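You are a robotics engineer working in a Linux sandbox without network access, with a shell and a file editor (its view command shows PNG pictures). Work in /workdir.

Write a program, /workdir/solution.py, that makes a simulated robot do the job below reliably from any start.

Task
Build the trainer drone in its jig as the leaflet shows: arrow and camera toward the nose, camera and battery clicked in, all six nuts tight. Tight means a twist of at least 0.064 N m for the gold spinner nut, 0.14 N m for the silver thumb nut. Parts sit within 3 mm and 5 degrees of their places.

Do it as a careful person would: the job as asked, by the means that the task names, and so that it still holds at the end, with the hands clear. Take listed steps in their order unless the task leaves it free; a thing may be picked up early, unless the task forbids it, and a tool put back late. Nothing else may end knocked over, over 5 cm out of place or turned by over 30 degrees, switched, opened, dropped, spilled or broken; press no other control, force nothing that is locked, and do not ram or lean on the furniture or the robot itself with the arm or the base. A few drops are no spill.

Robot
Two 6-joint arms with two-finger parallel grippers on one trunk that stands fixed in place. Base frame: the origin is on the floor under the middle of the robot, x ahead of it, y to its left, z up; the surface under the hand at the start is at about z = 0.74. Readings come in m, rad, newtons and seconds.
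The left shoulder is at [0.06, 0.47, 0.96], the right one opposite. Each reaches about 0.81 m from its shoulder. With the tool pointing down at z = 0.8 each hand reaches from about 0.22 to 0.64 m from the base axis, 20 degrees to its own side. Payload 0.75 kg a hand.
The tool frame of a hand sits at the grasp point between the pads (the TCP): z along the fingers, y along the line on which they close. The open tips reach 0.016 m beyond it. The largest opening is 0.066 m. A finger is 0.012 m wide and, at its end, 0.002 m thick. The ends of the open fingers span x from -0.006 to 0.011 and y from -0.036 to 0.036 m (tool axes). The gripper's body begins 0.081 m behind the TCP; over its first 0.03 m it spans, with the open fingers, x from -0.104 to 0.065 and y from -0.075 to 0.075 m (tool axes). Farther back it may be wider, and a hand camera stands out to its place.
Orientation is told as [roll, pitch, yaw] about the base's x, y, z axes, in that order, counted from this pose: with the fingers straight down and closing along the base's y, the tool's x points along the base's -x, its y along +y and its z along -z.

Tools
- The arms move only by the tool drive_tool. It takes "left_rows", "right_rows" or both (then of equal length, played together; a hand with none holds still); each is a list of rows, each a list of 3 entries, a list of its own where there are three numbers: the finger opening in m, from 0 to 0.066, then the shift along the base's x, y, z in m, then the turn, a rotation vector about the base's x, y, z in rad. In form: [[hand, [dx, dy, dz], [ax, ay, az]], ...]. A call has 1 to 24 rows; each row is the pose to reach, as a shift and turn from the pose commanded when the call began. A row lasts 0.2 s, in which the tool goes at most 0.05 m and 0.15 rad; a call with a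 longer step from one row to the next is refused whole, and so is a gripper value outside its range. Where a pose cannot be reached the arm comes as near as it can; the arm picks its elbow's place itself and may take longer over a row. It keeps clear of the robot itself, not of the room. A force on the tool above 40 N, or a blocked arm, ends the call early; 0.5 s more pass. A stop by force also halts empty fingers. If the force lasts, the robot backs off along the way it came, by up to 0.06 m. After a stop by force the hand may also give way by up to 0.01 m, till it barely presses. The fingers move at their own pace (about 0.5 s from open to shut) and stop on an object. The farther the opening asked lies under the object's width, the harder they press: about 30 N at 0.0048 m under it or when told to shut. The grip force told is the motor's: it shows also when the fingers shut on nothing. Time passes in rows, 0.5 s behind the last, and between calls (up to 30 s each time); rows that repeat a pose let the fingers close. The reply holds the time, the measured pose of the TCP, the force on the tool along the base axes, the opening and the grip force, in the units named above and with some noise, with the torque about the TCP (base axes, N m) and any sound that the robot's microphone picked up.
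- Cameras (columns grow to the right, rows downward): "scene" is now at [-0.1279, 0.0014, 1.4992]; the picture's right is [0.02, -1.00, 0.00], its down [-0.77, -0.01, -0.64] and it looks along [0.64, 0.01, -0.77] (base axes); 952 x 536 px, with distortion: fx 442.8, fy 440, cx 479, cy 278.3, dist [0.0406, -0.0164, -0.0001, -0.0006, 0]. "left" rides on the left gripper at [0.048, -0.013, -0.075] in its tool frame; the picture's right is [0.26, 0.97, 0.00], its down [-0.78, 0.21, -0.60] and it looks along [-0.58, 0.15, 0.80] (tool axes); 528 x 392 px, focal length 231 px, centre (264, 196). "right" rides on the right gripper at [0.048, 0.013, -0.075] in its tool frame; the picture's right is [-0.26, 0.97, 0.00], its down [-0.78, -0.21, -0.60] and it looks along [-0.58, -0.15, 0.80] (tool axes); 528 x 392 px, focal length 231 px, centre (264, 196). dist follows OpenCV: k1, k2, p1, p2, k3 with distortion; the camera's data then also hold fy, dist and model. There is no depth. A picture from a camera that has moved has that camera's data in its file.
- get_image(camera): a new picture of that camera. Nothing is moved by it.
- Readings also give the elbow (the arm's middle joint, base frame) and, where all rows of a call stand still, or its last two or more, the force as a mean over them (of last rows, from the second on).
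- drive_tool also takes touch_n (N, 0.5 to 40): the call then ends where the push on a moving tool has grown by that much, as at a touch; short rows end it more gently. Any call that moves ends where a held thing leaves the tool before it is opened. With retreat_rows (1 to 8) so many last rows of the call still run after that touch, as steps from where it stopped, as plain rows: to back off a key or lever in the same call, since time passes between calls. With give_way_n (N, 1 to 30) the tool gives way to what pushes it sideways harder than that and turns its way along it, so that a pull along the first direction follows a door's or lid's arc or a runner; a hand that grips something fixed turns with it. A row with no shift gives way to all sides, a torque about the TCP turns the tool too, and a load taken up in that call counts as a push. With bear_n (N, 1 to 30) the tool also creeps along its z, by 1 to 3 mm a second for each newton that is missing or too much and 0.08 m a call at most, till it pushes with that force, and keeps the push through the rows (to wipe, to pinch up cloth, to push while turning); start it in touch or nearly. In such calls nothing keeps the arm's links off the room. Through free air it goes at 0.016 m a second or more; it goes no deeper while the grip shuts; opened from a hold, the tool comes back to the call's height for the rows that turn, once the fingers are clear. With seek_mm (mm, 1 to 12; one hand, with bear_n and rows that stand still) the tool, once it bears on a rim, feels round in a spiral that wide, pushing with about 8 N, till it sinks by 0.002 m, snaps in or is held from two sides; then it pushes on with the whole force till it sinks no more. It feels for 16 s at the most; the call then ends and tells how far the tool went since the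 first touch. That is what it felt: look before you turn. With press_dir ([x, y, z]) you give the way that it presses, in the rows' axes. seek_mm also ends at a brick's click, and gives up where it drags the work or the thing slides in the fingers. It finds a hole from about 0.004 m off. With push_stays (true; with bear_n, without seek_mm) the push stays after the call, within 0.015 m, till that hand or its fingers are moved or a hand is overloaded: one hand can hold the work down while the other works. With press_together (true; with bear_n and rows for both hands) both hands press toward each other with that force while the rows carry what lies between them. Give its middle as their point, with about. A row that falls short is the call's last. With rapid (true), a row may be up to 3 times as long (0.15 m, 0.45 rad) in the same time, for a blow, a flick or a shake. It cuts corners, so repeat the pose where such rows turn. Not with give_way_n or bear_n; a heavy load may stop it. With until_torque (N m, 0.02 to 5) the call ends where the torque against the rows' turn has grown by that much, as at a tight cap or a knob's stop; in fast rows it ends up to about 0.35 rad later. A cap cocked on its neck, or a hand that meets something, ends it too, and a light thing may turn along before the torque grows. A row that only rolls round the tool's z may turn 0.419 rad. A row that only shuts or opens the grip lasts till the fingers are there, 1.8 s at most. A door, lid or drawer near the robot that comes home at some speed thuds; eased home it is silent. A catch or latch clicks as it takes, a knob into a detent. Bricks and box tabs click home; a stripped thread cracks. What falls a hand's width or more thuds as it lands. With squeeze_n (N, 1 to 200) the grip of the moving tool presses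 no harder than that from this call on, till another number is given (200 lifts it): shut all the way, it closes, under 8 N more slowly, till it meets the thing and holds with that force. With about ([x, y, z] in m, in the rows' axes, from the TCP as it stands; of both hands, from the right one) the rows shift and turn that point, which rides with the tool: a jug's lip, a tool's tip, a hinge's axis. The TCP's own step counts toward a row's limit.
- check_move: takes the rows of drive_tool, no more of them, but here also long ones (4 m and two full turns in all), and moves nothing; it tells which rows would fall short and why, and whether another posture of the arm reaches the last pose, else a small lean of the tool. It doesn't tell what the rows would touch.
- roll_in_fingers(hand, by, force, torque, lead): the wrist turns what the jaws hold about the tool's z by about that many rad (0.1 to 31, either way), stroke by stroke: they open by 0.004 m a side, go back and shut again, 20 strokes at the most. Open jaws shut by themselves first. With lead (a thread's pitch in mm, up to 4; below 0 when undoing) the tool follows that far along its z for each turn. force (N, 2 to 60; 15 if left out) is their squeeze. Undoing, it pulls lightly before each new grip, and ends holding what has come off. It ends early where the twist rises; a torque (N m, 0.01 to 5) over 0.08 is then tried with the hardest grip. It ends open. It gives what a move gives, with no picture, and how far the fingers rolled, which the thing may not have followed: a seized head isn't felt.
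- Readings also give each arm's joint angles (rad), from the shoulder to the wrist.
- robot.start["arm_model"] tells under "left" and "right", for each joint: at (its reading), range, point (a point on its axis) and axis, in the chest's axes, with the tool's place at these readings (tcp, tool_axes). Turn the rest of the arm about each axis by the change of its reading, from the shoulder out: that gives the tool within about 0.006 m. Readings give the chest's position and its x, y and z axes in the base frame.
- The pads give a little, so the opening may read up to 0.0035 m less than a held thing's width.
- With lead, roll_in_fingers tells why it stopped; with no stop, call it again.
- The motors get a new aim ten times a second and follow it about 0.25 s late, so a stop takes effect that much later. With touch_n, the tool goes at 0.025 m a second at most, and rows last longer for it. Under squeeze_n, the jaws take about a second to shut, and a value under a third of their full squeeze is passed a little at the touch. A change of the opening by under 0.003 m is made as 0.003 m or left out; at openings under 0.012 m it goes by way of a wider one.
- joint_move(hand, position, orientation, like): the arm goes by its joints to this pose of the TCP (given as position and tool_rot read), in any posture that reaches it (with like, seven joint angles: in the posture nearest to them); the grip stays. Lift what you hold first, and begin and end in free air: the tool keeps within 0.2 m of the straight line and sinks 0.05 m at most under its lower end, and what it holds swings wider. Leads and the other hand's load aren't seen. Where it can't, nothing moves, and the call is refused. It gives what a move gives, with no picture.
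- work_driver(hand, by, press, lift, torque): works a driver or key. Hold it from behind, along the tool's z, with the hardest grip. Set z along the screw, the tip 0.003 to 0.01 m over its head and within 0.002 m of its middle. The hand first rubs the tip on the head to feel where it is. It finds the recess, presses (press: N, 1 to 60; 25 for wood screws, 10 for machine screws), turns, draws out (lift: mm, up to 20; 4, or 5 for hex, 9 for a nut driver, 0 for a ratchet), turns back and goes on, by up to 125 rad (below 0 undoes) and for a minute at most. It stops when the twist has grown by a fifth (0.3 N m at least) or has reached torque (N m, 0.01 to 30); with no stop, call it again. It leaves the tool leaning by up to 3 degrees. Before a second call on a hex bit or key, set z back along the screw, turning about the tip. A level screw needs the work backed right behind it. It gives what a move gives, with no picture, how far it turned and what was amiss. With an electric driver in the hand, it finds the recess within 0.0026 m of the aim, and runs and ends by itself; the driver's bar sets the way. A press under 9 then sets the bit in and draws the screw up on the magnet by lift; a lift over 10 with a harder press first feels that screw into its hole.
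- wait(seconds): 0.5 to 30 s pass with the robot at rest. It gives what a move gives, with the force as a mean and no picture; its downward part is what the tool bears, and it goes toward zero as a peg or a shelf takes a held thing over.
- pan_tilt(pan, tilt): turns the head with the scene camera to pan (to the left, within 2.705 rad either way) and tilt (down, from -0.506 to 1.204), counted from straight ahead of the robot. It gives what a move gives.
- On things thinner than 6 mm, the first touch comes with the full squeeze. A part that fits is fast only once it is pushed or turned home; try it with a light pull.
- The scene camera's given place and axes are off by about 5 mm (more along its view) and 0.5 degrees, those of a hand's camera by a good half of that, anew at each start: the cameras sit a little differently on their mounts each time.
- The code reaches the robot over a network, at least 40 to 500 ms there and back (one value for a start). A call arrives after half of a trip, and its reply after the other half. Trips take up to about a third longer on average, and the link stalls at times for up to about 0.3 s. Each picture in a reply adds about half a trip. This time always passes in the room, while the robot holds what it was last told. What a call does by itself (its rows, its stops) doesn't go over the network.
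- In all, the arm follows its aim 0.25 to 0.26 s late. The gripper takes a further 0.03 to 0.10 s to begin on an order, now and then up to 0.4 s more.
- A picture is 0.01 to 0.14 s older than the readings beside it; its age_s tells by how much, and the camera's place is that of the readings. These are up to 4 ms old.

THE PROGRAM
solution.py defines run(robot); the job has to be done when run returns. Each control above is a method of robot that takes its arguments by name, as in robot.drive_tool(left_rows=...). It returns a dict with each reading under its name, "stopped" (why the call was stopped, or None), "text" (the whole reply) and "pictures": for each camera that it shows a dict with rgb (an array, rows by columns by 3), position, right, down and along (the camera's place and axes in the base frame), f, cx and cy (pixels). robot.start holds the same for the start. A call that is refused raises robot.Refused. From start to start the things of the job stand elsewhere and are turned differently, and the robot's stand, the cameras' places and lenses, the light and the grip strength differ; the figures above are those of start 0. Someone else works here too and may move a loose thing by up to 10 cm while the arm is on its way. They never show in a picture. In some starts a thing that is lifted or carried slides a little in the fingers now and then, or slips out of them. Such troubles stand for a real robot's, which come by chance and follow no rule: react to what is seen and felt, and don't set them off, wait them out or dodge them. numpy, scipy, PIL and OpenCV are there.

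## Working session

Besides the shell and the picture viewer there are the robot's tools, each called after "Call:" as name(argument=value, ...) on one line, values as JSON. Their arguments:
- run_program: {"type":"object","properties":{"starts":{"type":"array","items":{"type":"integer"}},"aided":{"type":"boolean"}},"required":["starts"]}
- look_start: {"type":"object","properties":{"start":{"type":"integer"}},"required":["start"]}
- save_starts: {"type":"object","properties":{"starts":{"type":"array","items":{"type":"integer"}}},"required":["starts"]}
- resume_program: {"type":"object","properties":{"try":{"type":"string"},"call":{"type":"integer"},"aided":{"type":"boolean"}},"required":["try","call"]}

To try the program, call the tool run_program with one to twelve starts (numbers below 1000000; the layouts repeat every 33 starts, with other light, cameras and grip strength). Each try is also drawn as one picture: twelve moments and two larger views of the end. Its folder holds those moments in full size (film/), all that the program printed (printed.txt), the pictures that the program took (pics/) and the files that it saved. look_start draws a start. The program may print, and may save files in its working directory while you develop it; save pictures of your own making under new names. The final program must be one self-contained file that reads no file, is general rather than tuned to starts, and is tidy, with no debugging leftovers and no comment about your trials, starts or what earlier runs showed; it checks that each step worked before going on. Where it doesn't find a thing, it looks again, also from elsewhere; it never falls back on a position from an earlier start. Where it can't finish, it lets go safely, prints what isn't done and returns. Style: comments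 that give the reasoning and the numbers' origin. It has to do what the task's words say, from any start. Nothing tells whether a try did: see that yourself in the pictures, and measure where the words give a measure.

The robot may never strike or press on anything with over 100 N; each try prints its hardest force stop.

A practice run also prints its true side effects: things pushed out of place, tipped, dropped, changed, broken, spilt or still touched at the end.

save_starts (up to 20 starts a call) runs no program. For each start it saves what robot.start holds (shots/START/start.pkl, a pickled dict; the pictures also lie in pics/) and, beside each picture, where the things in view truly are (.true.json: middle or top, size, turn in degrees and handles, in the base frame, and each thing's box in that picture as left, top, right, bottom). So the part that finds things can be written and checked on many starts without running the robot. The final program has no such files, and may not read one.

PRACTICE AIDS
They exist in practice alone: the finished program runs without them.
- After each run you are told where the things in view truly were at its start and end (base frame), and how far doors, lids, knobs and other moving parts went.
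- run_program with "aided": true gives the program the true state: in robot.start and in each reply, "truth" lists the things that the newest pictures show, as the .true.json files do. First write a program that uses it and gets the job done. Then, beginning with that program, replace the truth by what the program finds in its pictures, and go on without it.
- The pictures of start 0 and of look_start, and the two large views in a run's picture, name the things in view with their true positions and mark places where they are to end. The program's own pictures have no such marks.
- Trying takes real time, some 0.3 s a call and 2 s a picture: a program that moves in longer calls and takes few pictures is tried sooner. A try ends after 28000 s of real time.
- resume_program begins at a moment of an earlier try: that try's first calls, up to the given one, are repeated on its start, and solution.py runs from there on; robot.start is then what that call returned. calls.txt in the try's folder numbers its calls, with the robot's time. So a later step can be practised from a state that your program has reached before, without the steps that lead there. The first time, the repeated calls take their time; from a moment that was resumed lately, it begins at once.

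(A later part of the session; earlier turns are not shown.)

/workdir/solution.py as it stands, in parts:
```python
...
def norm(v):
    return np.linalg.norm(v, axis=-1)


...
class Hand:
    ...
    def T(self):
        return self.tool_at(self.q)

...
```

View /workdir/tmp/end064_a.png

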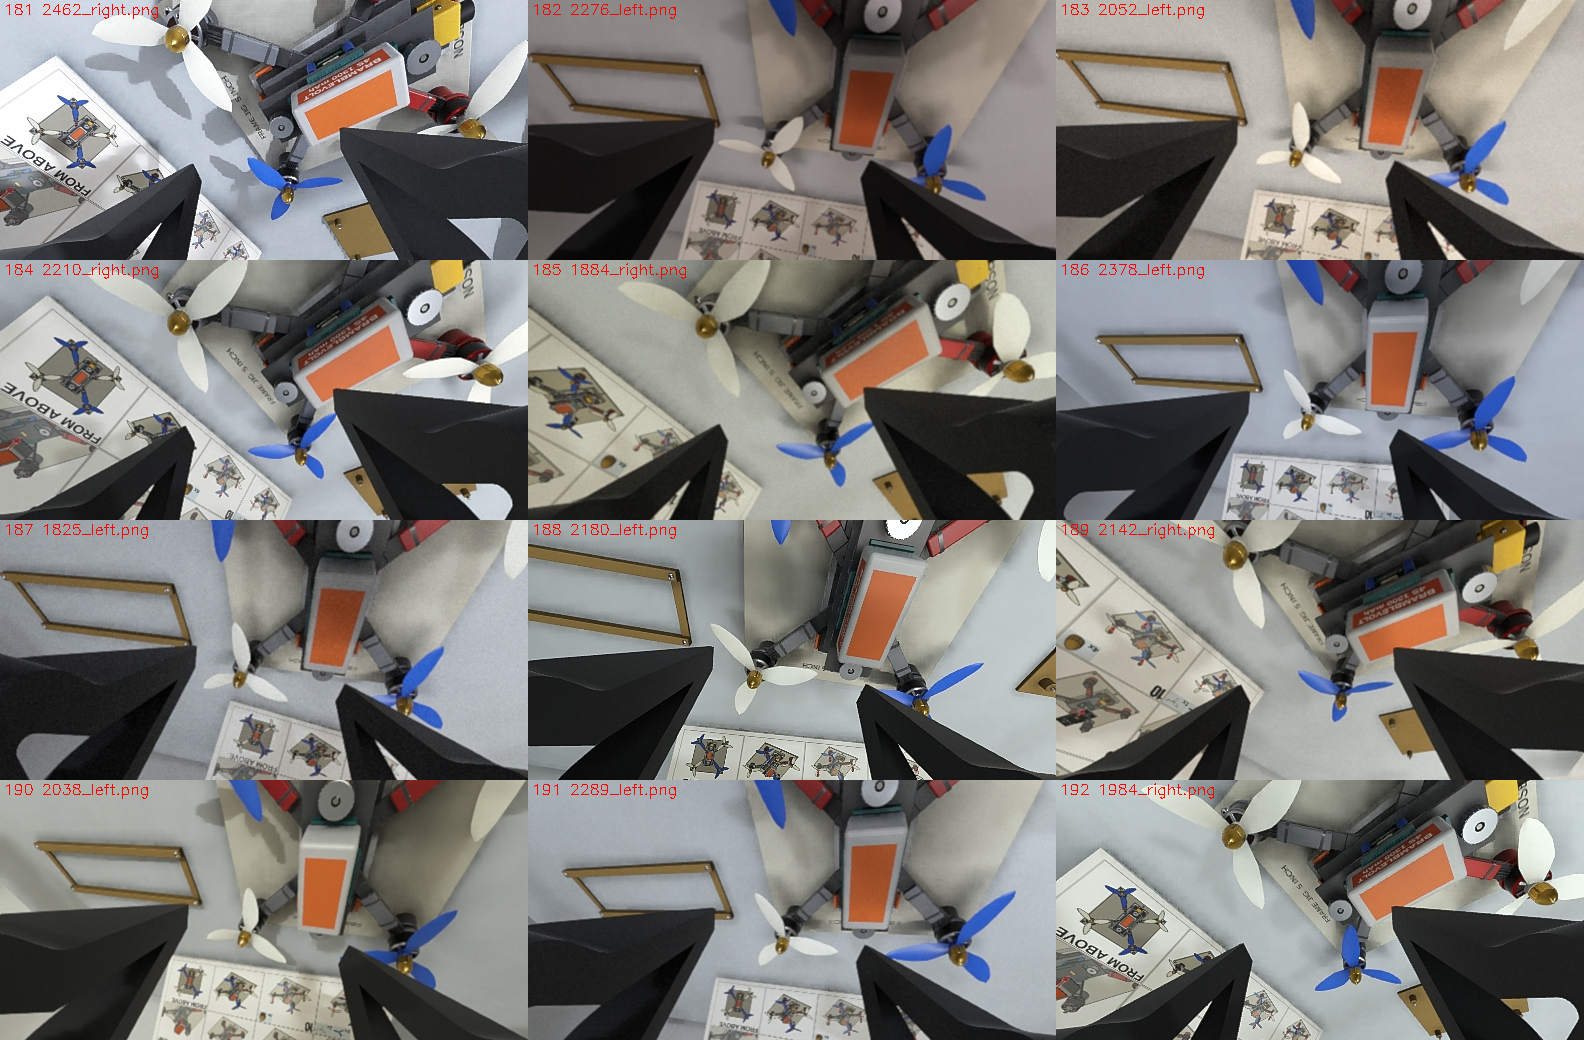

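View /workdir/tmp/end064_nuts.png

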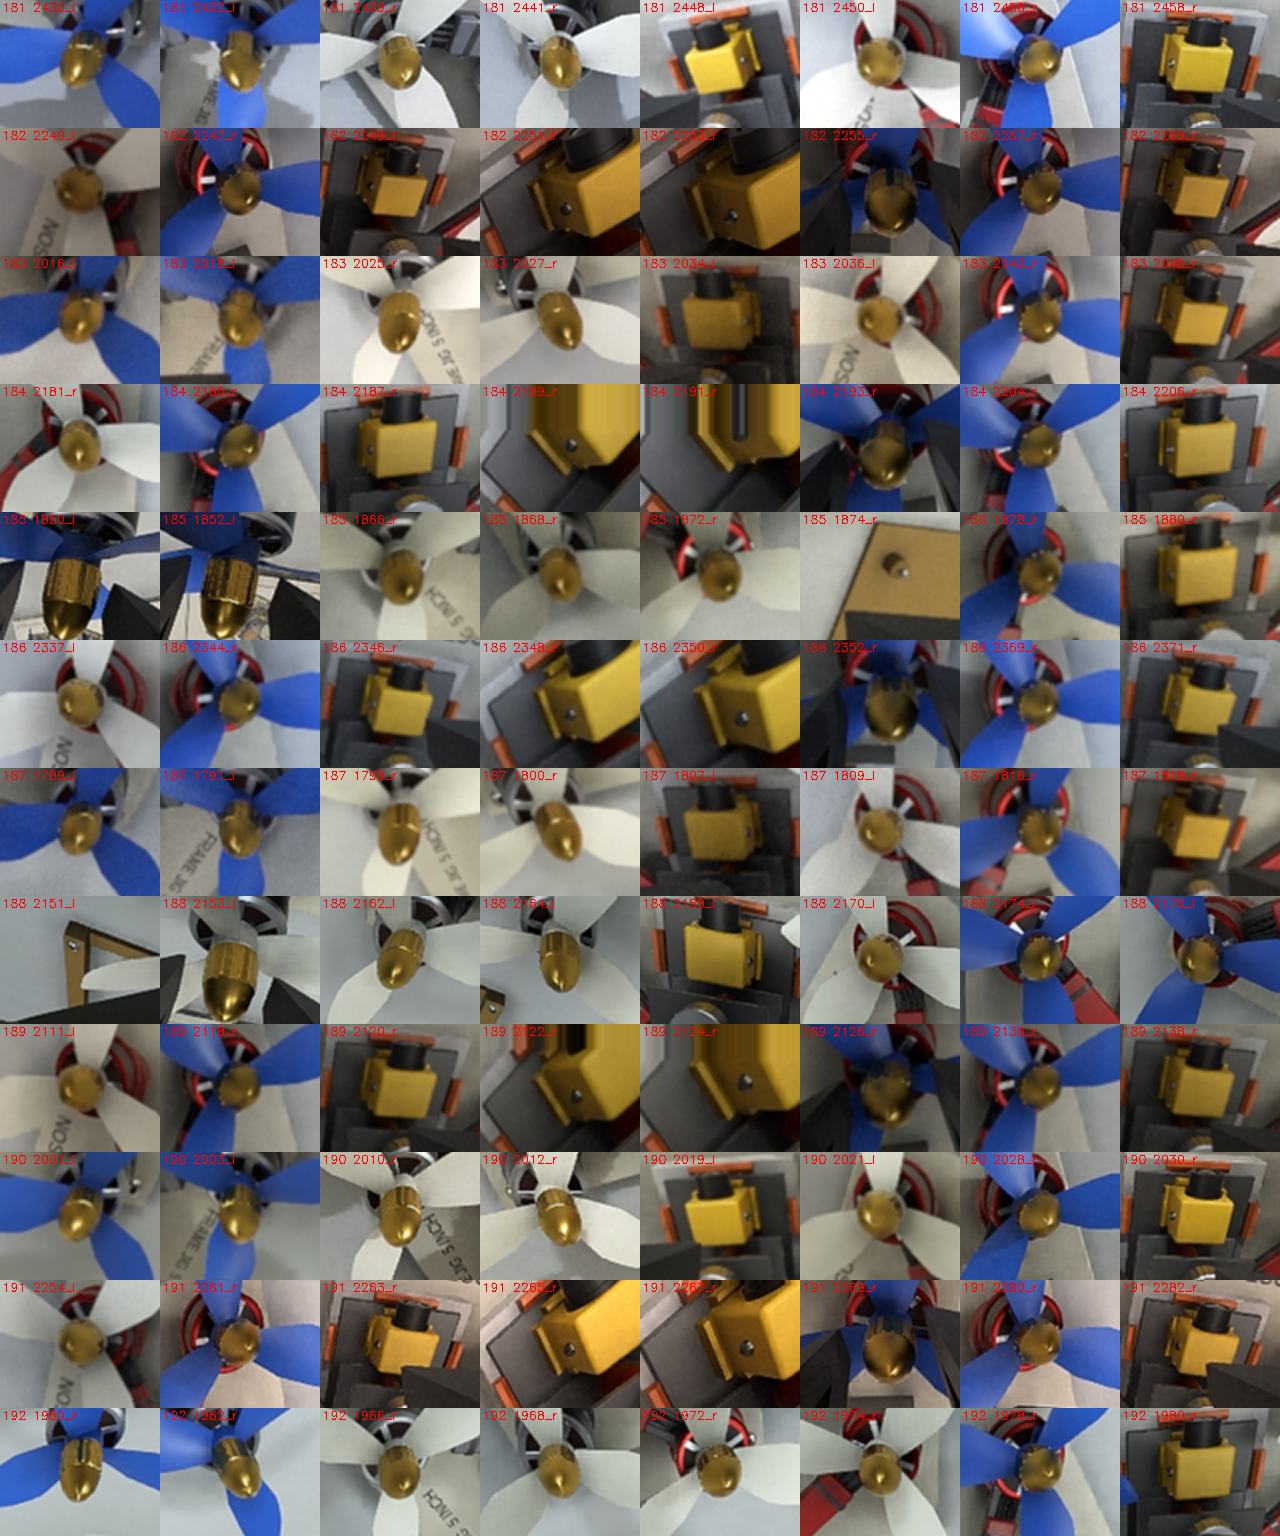

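View /workdir/tmp/end064_film.png

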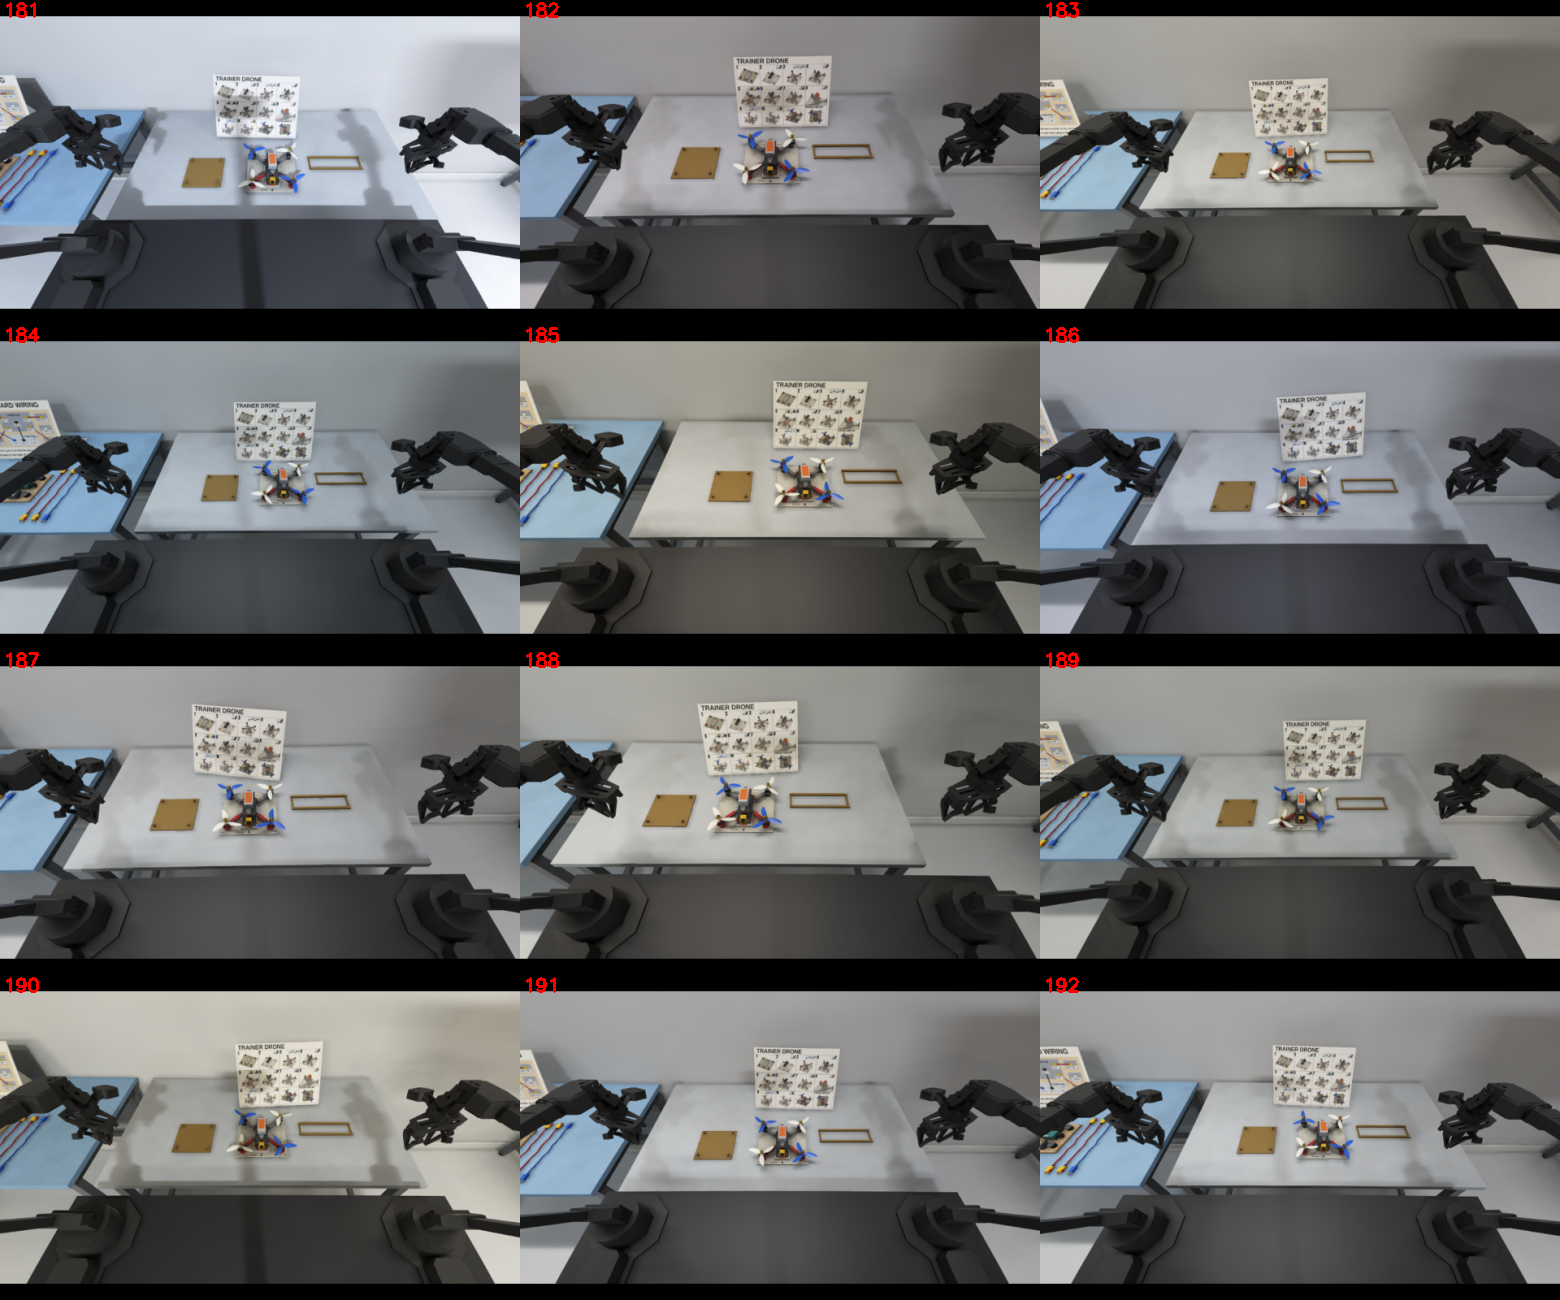

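```bash
cd /workdir; sed -n 2955,3129p solution.py
```

```text
        if move.final:
            self.build_in(move.hand, self.insert(move.hand, move.goal), step)
        elif move.topples:
            self.topple(move.hand, move.goal)
        else:
            self.set_down(move.hand, move.goal)
            self.last_carried = self.loose[-1]
        self.penalty[part.kind] = 0.0 if move.final else before

    def carry(self, step):
        """Makes one carry toward filling a step's seat."""
        kind, seat = seats_in(self.jig)[step]
        seat = shifted(self.seat_on_host(kind, seat), THREAD.get(kind, 0) * UP)
        for part in self.built:
            part.spins = part.kind in PROPS
        # Whatever was lost is looked for at once, as it may lie where something else is to go.
        for lost in list(self.last_seen):
            self.search(lost)
        if self.part_of(step):
            return
        if not any(part.kind is kind for part in self.loose):
            self.search(kind)
        part, plan = self.next_carry(kind, seat)
        hand = plan().hand or self.nearest(part.middle)
        self.inspect(hand, part)
        home = min(alike(kind, seat), key=lambda T: gap(T, part.T)[1])
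        home = shifted(home, np.clip((part.T - home)[2, 3], -THREAD.get(kind, 0), 0) * UP)
        if part.kind is kind and kind not in CLICKING and tilt_of(part.T) < 0.1 and norm(
                apply(part.T, kind.mates) - apply(home, kind.mates)).max() < (3 if kind.host else 6) * MM:
            # It slipped out of the fingers right over its seat, or it is a nut that was lost from sight on its stud.
            self.loose.remove(part)
            self.build_in(hand, Part(kind, home), step)
        else:
            self.convey(part, plan, step, hand)

    def fill(self, step):
        """Carries until a step's seat is filled, and returns the part in it."""
        for _ in range(8):
            if self.part_of(step):
                return self.part_of(step)
            self.carry(next(earlier for earlier in range(step + 1) if not self.part_of(earlier)))
        raise Trouble(f'the {seats_in(self.jig)[step][0].name} does not get to its place')

    def runner(self, step, firm):
        runner = Runner(self, self.fill(step), seats_in(self.jig)[step][1], firm)
        runner.approach()
        return runner

    def height(self, step):
        return (self.fill(step).T - seats_in(self.jig)[step][1])[2, 3]

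    def run_down(self, step, lowest):
        """Runs a nut down to a height above its seat, unless it is nearly down already."""
        if self.height(step) > NEARLY_DOWN:
            runner = self.runner(step, False)
            runner.run_down(lowest)
            runner.nut.was_down = True
            self.lift(runner.hand)

    def tighten(self, step, times=1):
        """Tightens a nut, unless that was done so many times, and sees that it is down on its seat."""
        nut = self.fill(step)
        if nut.tightenings < times:
            runner = self.runner(step, True)
            runner.tighten()
            self.say(f'The {nut.kind.name} is felt to hold {nut.twist:.2f} N m.')
            self.lift(runner.hand)
            self.view_nut(nut)
            if self.height(step) > NEARLY_DOWN:
                # The strokes may have worked the frame up onto a tab, and the nut with it.
                nut.T = shifted(nut.T, -self.height(step) * UP)
                self.seat_frame()
                self.press_frame()
                self.view_nut(nut)
            # A nut that looks high is worked on for as long as that lowers it.
            if NEARLY_DOWN < self.height(step) < nut.stood - MM:
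                nut.stood = self.height(step)
                raise Trouble(f'the {nut.kind.name} is not down on its seat')
            nut.T, nut.to_go, nut.tightenings = shifted(nut.T, -self.height(step) * UP), 0.0, times

    def true_up(self, step):
        """Tightening may swivel a motor's arm on its pins. This draws it back by its nut, if need be.

        The motor is twice as far from the pins as the arm's middle, so a little more than 3 mm there is let pass in the end.
        """
        self.do(step)
        nut, seat = self.part_of(step), seats_in(self.jig)[step][1]
        while nut.draws < 3:
            self.view_nut(nut)
            nut.T = shifted(nut.T, -self.height(step) * UP)
            self.swivel(self.host(SPINNER, seat), nut.T[:3, 3])
            off = (nut.T - seat)[:3, 3] @ self.sway_of(nut)
            if abs(off) < (2.4 + 0.4 * nut.draws) * MM:
                return
            nut.draws += 1
            runner = self.runner(step, False)
            runner.draw(-off * runner.sway)
            self.lift(runner.hand)
            nut.T = seat

    def finish(self):
        self.seat_frame()
        # The hand's height is true to 2 mm, and the jig's tabs are 6 mm high.
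        if self.press_frame() > 3.5 * MM:
            raise Trouble('the frame does not lie flat in the jig')

    def do(self, step):
        kind, seat = seats_in(self.jig)[step]
        if kind in PROPS and not self.part_of(step):
            arm = self.host(kind, seat)
            arm.T = self.measure(self.nearest(seat[:3, 3]), arm)[0].T
        self.fill(step)
        if kind is SPINNER:
            self.run_down(step, 0.3 * MM)
            self.tighten(step)
        elif kind is THUMB_NUT and seats_in(self.jig)[step + 1][0] is THUMB_NUT:
            # One thumb nut alone would tip the plates like a see-saw, so the first waits just short of its seat.
            self.run_down(step, 0.9 * MM)
        elif kind is THUMB_NUT:
            self.run_down(step - 1, 0.9 * MM)
            # The light strokes cover little of a low thumb nut, so they end before it can stall.
            self.run_down(step, 1.8 * MM)
            for k, times in ((step, 1), (step - 1, 1), (step, 2)):
                self.tighten(k, times)

    def persist(self, action, *arguments):
        """Tries something until it works, clearing up after each mishap."""
        cares, patience = [], 24
        while patience > 0:
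            try:
                for task in (self.recover, *cares, lambda: action(*arguments)):
                    task()
                return
            except Exception as trouble:
                # Besides a Trouble this may be a call that the robot refuses, or a fit that has no picture to go by.
                self.say(f'Mishap: {trouble}.')
                why, patience = trouble, patience - (6 if isinstance(trouble, Missing) else 1) * (4 if self.clock > LATE else 1)
                # Any mishap may have moved the frame. If it was the care of the frame that failed, the work goes on.
                jolted = any(part.kind is TRAY for part in self.built) and any(
                    clearance(hand, Room([part.body for part in self.built]), [hand.q]) < 0 for hand in self.hands)
                cares = [] if task in cares or not self.part_of(0) else [self.seat_frame] + [self.press_frame] * jolted
        raise Trouble(why)

    def build(self):
        for step, (kind, _) in enumerate(seats_in(self.jig)):
            self.say(f'Part {step + 1}: {kind.name}')
            self.persist(self.do, step)
        for nut in [part for part in self.built if part.kind is SPINNER]:
            self.persist(self.true_up, nut.step)
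        self.persist(self.finish)

    def withdraw(self):
        """Sets down whatever is still held, and takes both hands clear of the bench."""
        self.persist(self.rest, self.hands)

    def undone(self):
        unfitted = [f'{KIT[kind] - fitted} {kind.name} not fitted' for kind in KIT
                    for fitted in [sum(part.kind is kind for part in self.built)] if fitted < KIT[kind]]
        return unfitted + [f'a {part.kind.name} not felt to be tight' for part in self.built
                           if part.kind in NUTS and part.twist < NUTS[part.kind][1]]


def run(robot):
    builder = Builder(robot)
    try:
        builder.persist(builder.set_up)
        builder.persist(builder.survey, builder.has_all)
        builder.build()
        builder.say(', but '.join(['The drone is built', *builder.undone()]) + '.')
    except Trouble as trouble:
        builder.say(f'Stopped because {trouble}. Not done: ' + (', '.join(builder.undone()) or 'the last check'))
    try:
        builder.withdraw()
    except Trouble as trouble:
        builder.say(f'The hands are not parked, because {trouble}.')
```

```bash
cd /workdir; head -5 runs/064_start182/calls.txt | cut -c1-300; for s in 182 184 185 186 188 189 190 191; do echo "== $s"; grep -n -i "limit\|stopped" runs/064_start$s/calls.txt | cut -c1-160 | head -12; done
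```

```text
1 1.6 s drive_tool
2 3.2 s drive_tool
3 5.8 s drive_tool
4 8.4 s drive_tool
5 10.3 s joint_move
== 182
== 184
== 185
== 186
== 188
== 189
== 190
== 191
```

```bash
cd /workdir; cat tmp/cv.py | head -30; awk '$2>1895 && $2<1960' runs/064_start182/calls.txt | tr '\n' ';'; echo; awk '$2>3455 && $2<3500' runs/064_start182/calls.txt | tr '\n' ';'; echo; python tmp/cv.py 064_start182 1880 1990 1 3
```

```text
"""cv.py run t0 t1 [step] [cols] : montage of the pictures taken between two robot times"""
import glob,sys,os,cv2,numpy as np
def table(run):
    calls=[l.split() for l in open(run+'/calls.txt') if l[0].isdigit()]
    g=[(int(c[0]),float(c[1])) for c in calls if c[3].startswith('get_image')]
    F=sorted(glob.glob(run+'/pics/*.png'),key=lambda f:int(os.path.basename(f).split('_')[0]))
    F=[f for f in F if int(os.path.basename(f).split('_')[0])>0]
    return g,F
if __name__=='__main__':
    run=glob.glob(f'/workdir/runs/{sys.argv[1]}*')[0];g,F=table(run);print(len(g),len(F))
    t0,t1=float(sys.argv[2]),float(sys.argv[3]);step=int(sys.argv[4]);cols=int(sys.argv[5]);crop=[int(x) for x in sys.argv[6].split(',')] if len(sys.argv)>6 else (100,0,430,230)
    ims=[]
    for (n,t),f in list(zip(g[::-1],F[::-1]))[::-1]:
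        if t0<=t<=t1:
            im=cv2.imread(f)[crop[1]:crop[3],crop[0]:crop[2]].copy();cv2.putText(im,f'{t:.0f}s {n} '+os.path.basename(f)[:-4],(3,14),0,0.45,(0,0,255),1);ims.append(im)
    ims=ims[::step]
    while len(ims)%cols: ims.append(0*ims[0])
    cv2.imwrite('/workdir/tmp/m.png',np.vstack([np.hstack(ims[i:i+cols]) for i in range(0,len(ims),cols)]));print(len(ims))
795 1896.3 s drive_tool;796 1899.7 s drive_tool;797 1903.7 s drive_tool;798 1907.0 s drive_tool;799 1912.1 s drive_tool;800 1913.3 s drive_tool;801 1913.3 s get_image;802 1916.5 s drive_tool;803 1916.6 s get_image;804 1919.3 s drive_tool;805 1921.1 s drive_tool;806 1922.7 s drive_tool;807 1924.9 s drive_tool;808 1926.6 s drive_tool;809 1928.3 s drive_tool;810 1930.9 s drive_tool;811 1932.5 s drive_tool;812 1934.2 s drive_tool;813 1935.8 s drive_tool;814 1937.1 s drive_tool;815 1938.7 s drive_tool;816 1940.3 s drive_tool;817 1942.9 s drive_tool;818 1948.5 s drive_tool;819 1949.2 s drive_tool;820 1949.3 s get_image;821 1953.2 s drive_tool;822 1953.2 s get_image;823 1959.8 s drive_tool;824 1959.8 s get_image;
1479 3459.2 s drive_tool;1480 3465.4 s drive_tool;1481 3466.6 s drive_tool;1482 3466.6 s get_image;1483 3471.9 s drive_tool;1484 3471.9 s get_image;1485 3474.9 s drive_tool;1486 3477.0 s drive_tool;1487 3478.9 s drive_tool;1488 3480.4 s drive_tool;1489 3483.1 s drive_tool;1490 3484.7 s drive_tool;1491 3486.3 s drive_tool;1492 3487.9 s drive_tool;1493 3490.5 s drive_tool;1494 3495.3 s drive_tool;1495 3495.3 s get_image;1496 3498.1 s drive_tool;1497 3498.1 s get_image;
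496 496
15
```

View /workdir/tmp/m.png

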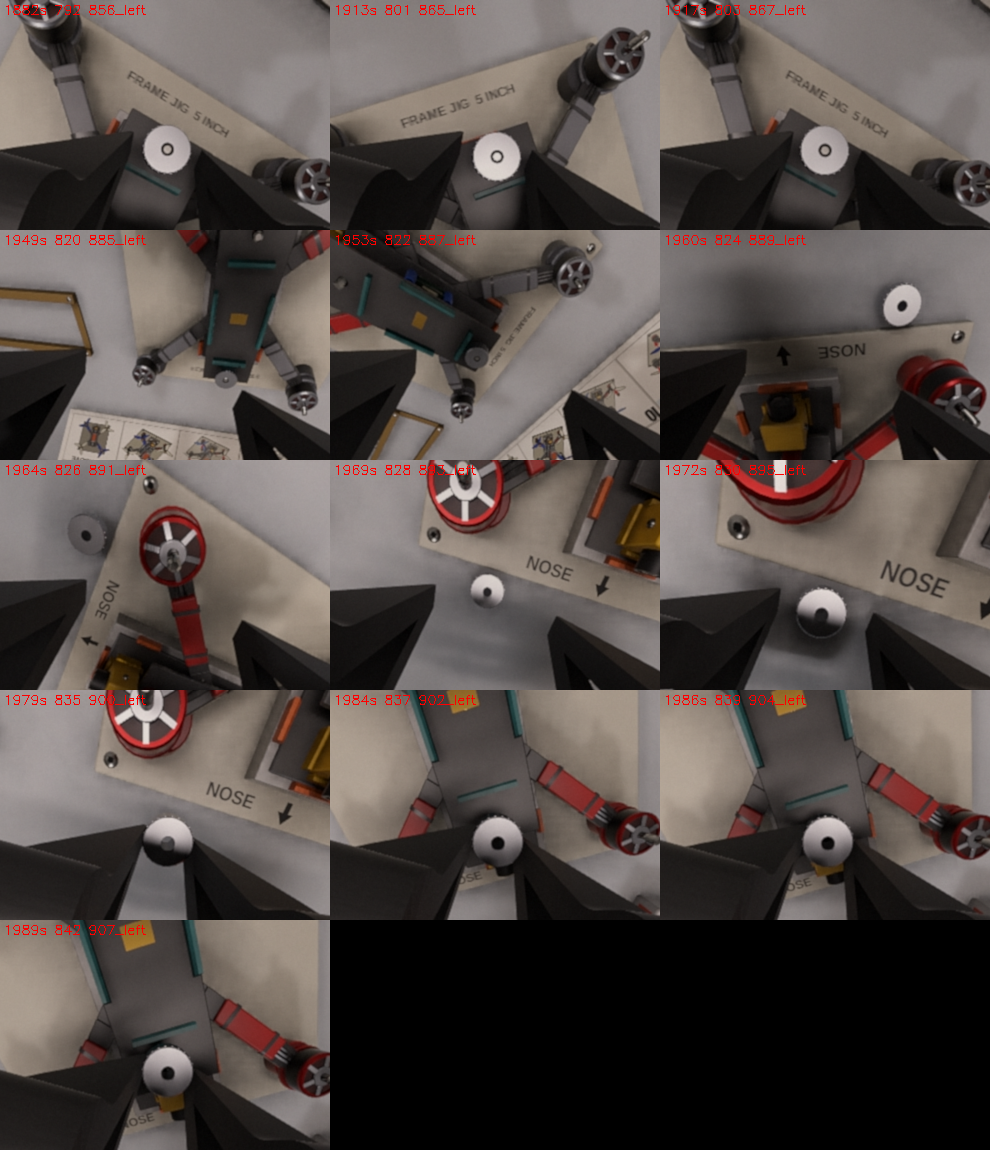

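```bash
cd /workdir; grep -n "def draw" -A22 solution.py; cmp solution.py runs/064_start192/solution.py && echo "same as tested"; grep -n -i -E "\b(trial|trials|debug|earlier run|start [0-9]+|TODO|pickle|truth)\b|open\(|imread|imwrite|#D" solution.py | head; sed -n 1,40p solution.py; python - <<'E'
import numpy as np
# true end poses of the motor arms as told by the run: jig centre, then (x, y, degrees)
D={181:((.455,-.05),[(.402,.003,135),(.403,-.103,-135),(.508,.003,45),(.508,-.103,-45)]),
182:((.505,.05),[(.451,.103,135),(.452,-.002,-135),(.558,.102,44),(.556,-.003,-46)]),
183:((.505,.05),[(.451,-.001,-136),(.452,.103,134),(.557,.104,46),(.557,-.003,-47)]),
184:((.505,-.1),[(.453,-.047,134),(.452,-.153,-135),(.558,-.047,45),(.558,-.153,-45)]),
185:((.505,-.1),[(.453,-.047,134),(.454,-.154,-133),(.559,-.151,-44),(.558,-.047,45)]),
186:((.455,0),[(.402,.053,135),(.403,-.053,-134),(.507,.053,45),(.507,-.053,-46)]),
187:((.505,.05),[(.452,.102,135),(.452,-.003,-136),(.558,-.003,-46),(.559,.102,44)]),
188:((.505,.15),[(.452,.203,135),(.452,.097,-136),(.558,.202,44),(.557,.096,-46)]),
189:((.505,0),[(.451,.051,137),(.452,-.053,-135),(.557,-.054,-46),(.558,.052,44)]),
190:((.505,0),[(.452,.054,134),(.451,-.052,-136),(.557,-.052,-45),(.558,.052,44)]),
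191:((.455,0),[(.402,.053,135),(.401,-.051,-136),(.507,.054,45),(.507,-.052,-46)]),
192:((.505,-.1),[(.453,-.047,134),(.452,-.152,-136),(.557,-.153,-46),(.559,-.047,45)])}
r=np.mean([abs(a[i]-c[i]) for c,A in D.values() for a in A for i in (0,1)])
for s,(c,A) in D.items():
    A=np.array(A);d=A[:,:2]-c
    print(s,'%.1f mm'%(1e3*np.linalg.norm(d-np.sign(d)*r,axis=1).max()),'%d deg'%abs(A[:,2]-np.degrees(np.arctan2(*np.sign(d).T[::-1]))).max(),end=' | ')
E
```

```text
2651:    def draw(self, shift):
2652-        """Grips the nut and draws it aside.
2653-
2654-        That takes up to 6 N, for which the soft arm has to aim up to 25 mm farther, and about 2 mm spring back.
2655-        """
2656-        hand, way = self.hand, unit(shift)
2657-        self.centre = self.centre + np.clip((self.nut.T - self.seat)[:3, 3] @ self.sway, -MM, MM) * self.sway
2658-        self.get_round()
2659-        hand.send([0.0] * 3, squeeze_n=self.squeeze)
2660-        start = hand.T
2661-        # If the robot stops the pull for its force, the next look tells how far the motor has come.
2662-        with contextlib.suppress(Stopped):
2663-            for reach in np.arange(0.005, 0.03, 0.003):
2664-                hand.go(shifted(start, reach * (way - 0.15 * UP)), 0.03, free=False)
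2665-                if (hand.T - start)[:3, 3] @ way > norm(shift) + 0.5 * MM:
2666-                    break
2667-        self.fitter.let_go(hand)
2668-
2669-
2670-# ---- Keeping the frame in the jig ----------------------------------------------------------------------------------
2671-
2672-
2673-class Keeper(Fitter):
same as tested
933:        todo, last = [], self.aim
943:            todo += [(self.opening, between(last, T, (k + 1) / count)) for k in range(count)]
945:        for first in range(0, len(todo), 24):
946:            chunk = todo[first:first + 24]
"""Builds the trainer drone in its jig, in the order of its leaflet.

The arms' readings are off by several millimetres, so each arm first calibrates itself on the jig. Parts are found by
fitting models of them to the edges in the pictures. Every part is measured before it is gripped, in the fingers, and
again in its seat; a step that fails its check is cleared up and tried anew.
"""
import contextlib
import copy
import itertools
import math

import cv2
import numpy as np
from scipy.optimize import least_squares
from scipy.spatial.transform import Rotation

MM = 0.001
UP = np.array([0.0, 0.0, 1.0])


def rot_x(a):
    c, s = math.cos(a), math.sin(a)
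    return np.array([[1.0, 0, 0], [0, c, -s], [0, s, c]])


def rot_y(a):
    c, s = math.cos(a), math.sin(a)
    return np.array([[c, 0, s], [0, 1.0, 0], [-s, 0, c]])


def rot_z(a):
    c, s = math.cos(a), math.sin(a)
    return np.array([[c, -s, 0], [s, c, 0], [0, 0, 1.0]])


def rot(vector):
    return cv2.Rodrigues(np.array(vector, float))[0]


def turn_of(R):
181 0.8 mm 0 deg | 182 1.8 mm 1 deg | 183 2.2 mm 2 deg | 184 0.8 mm 1 deg | 185 2.2 mm 2 deg | 186 0.8 mm 1 deg | 187 1.5 mm 1 deg | 188 1.5 mm 1 deg | 189 2.2 mm 2 deg | 190 1.5 mm 1 deg | 191 2.2 mm 1 deg | 192 1.3 mm 1 deg | 
```

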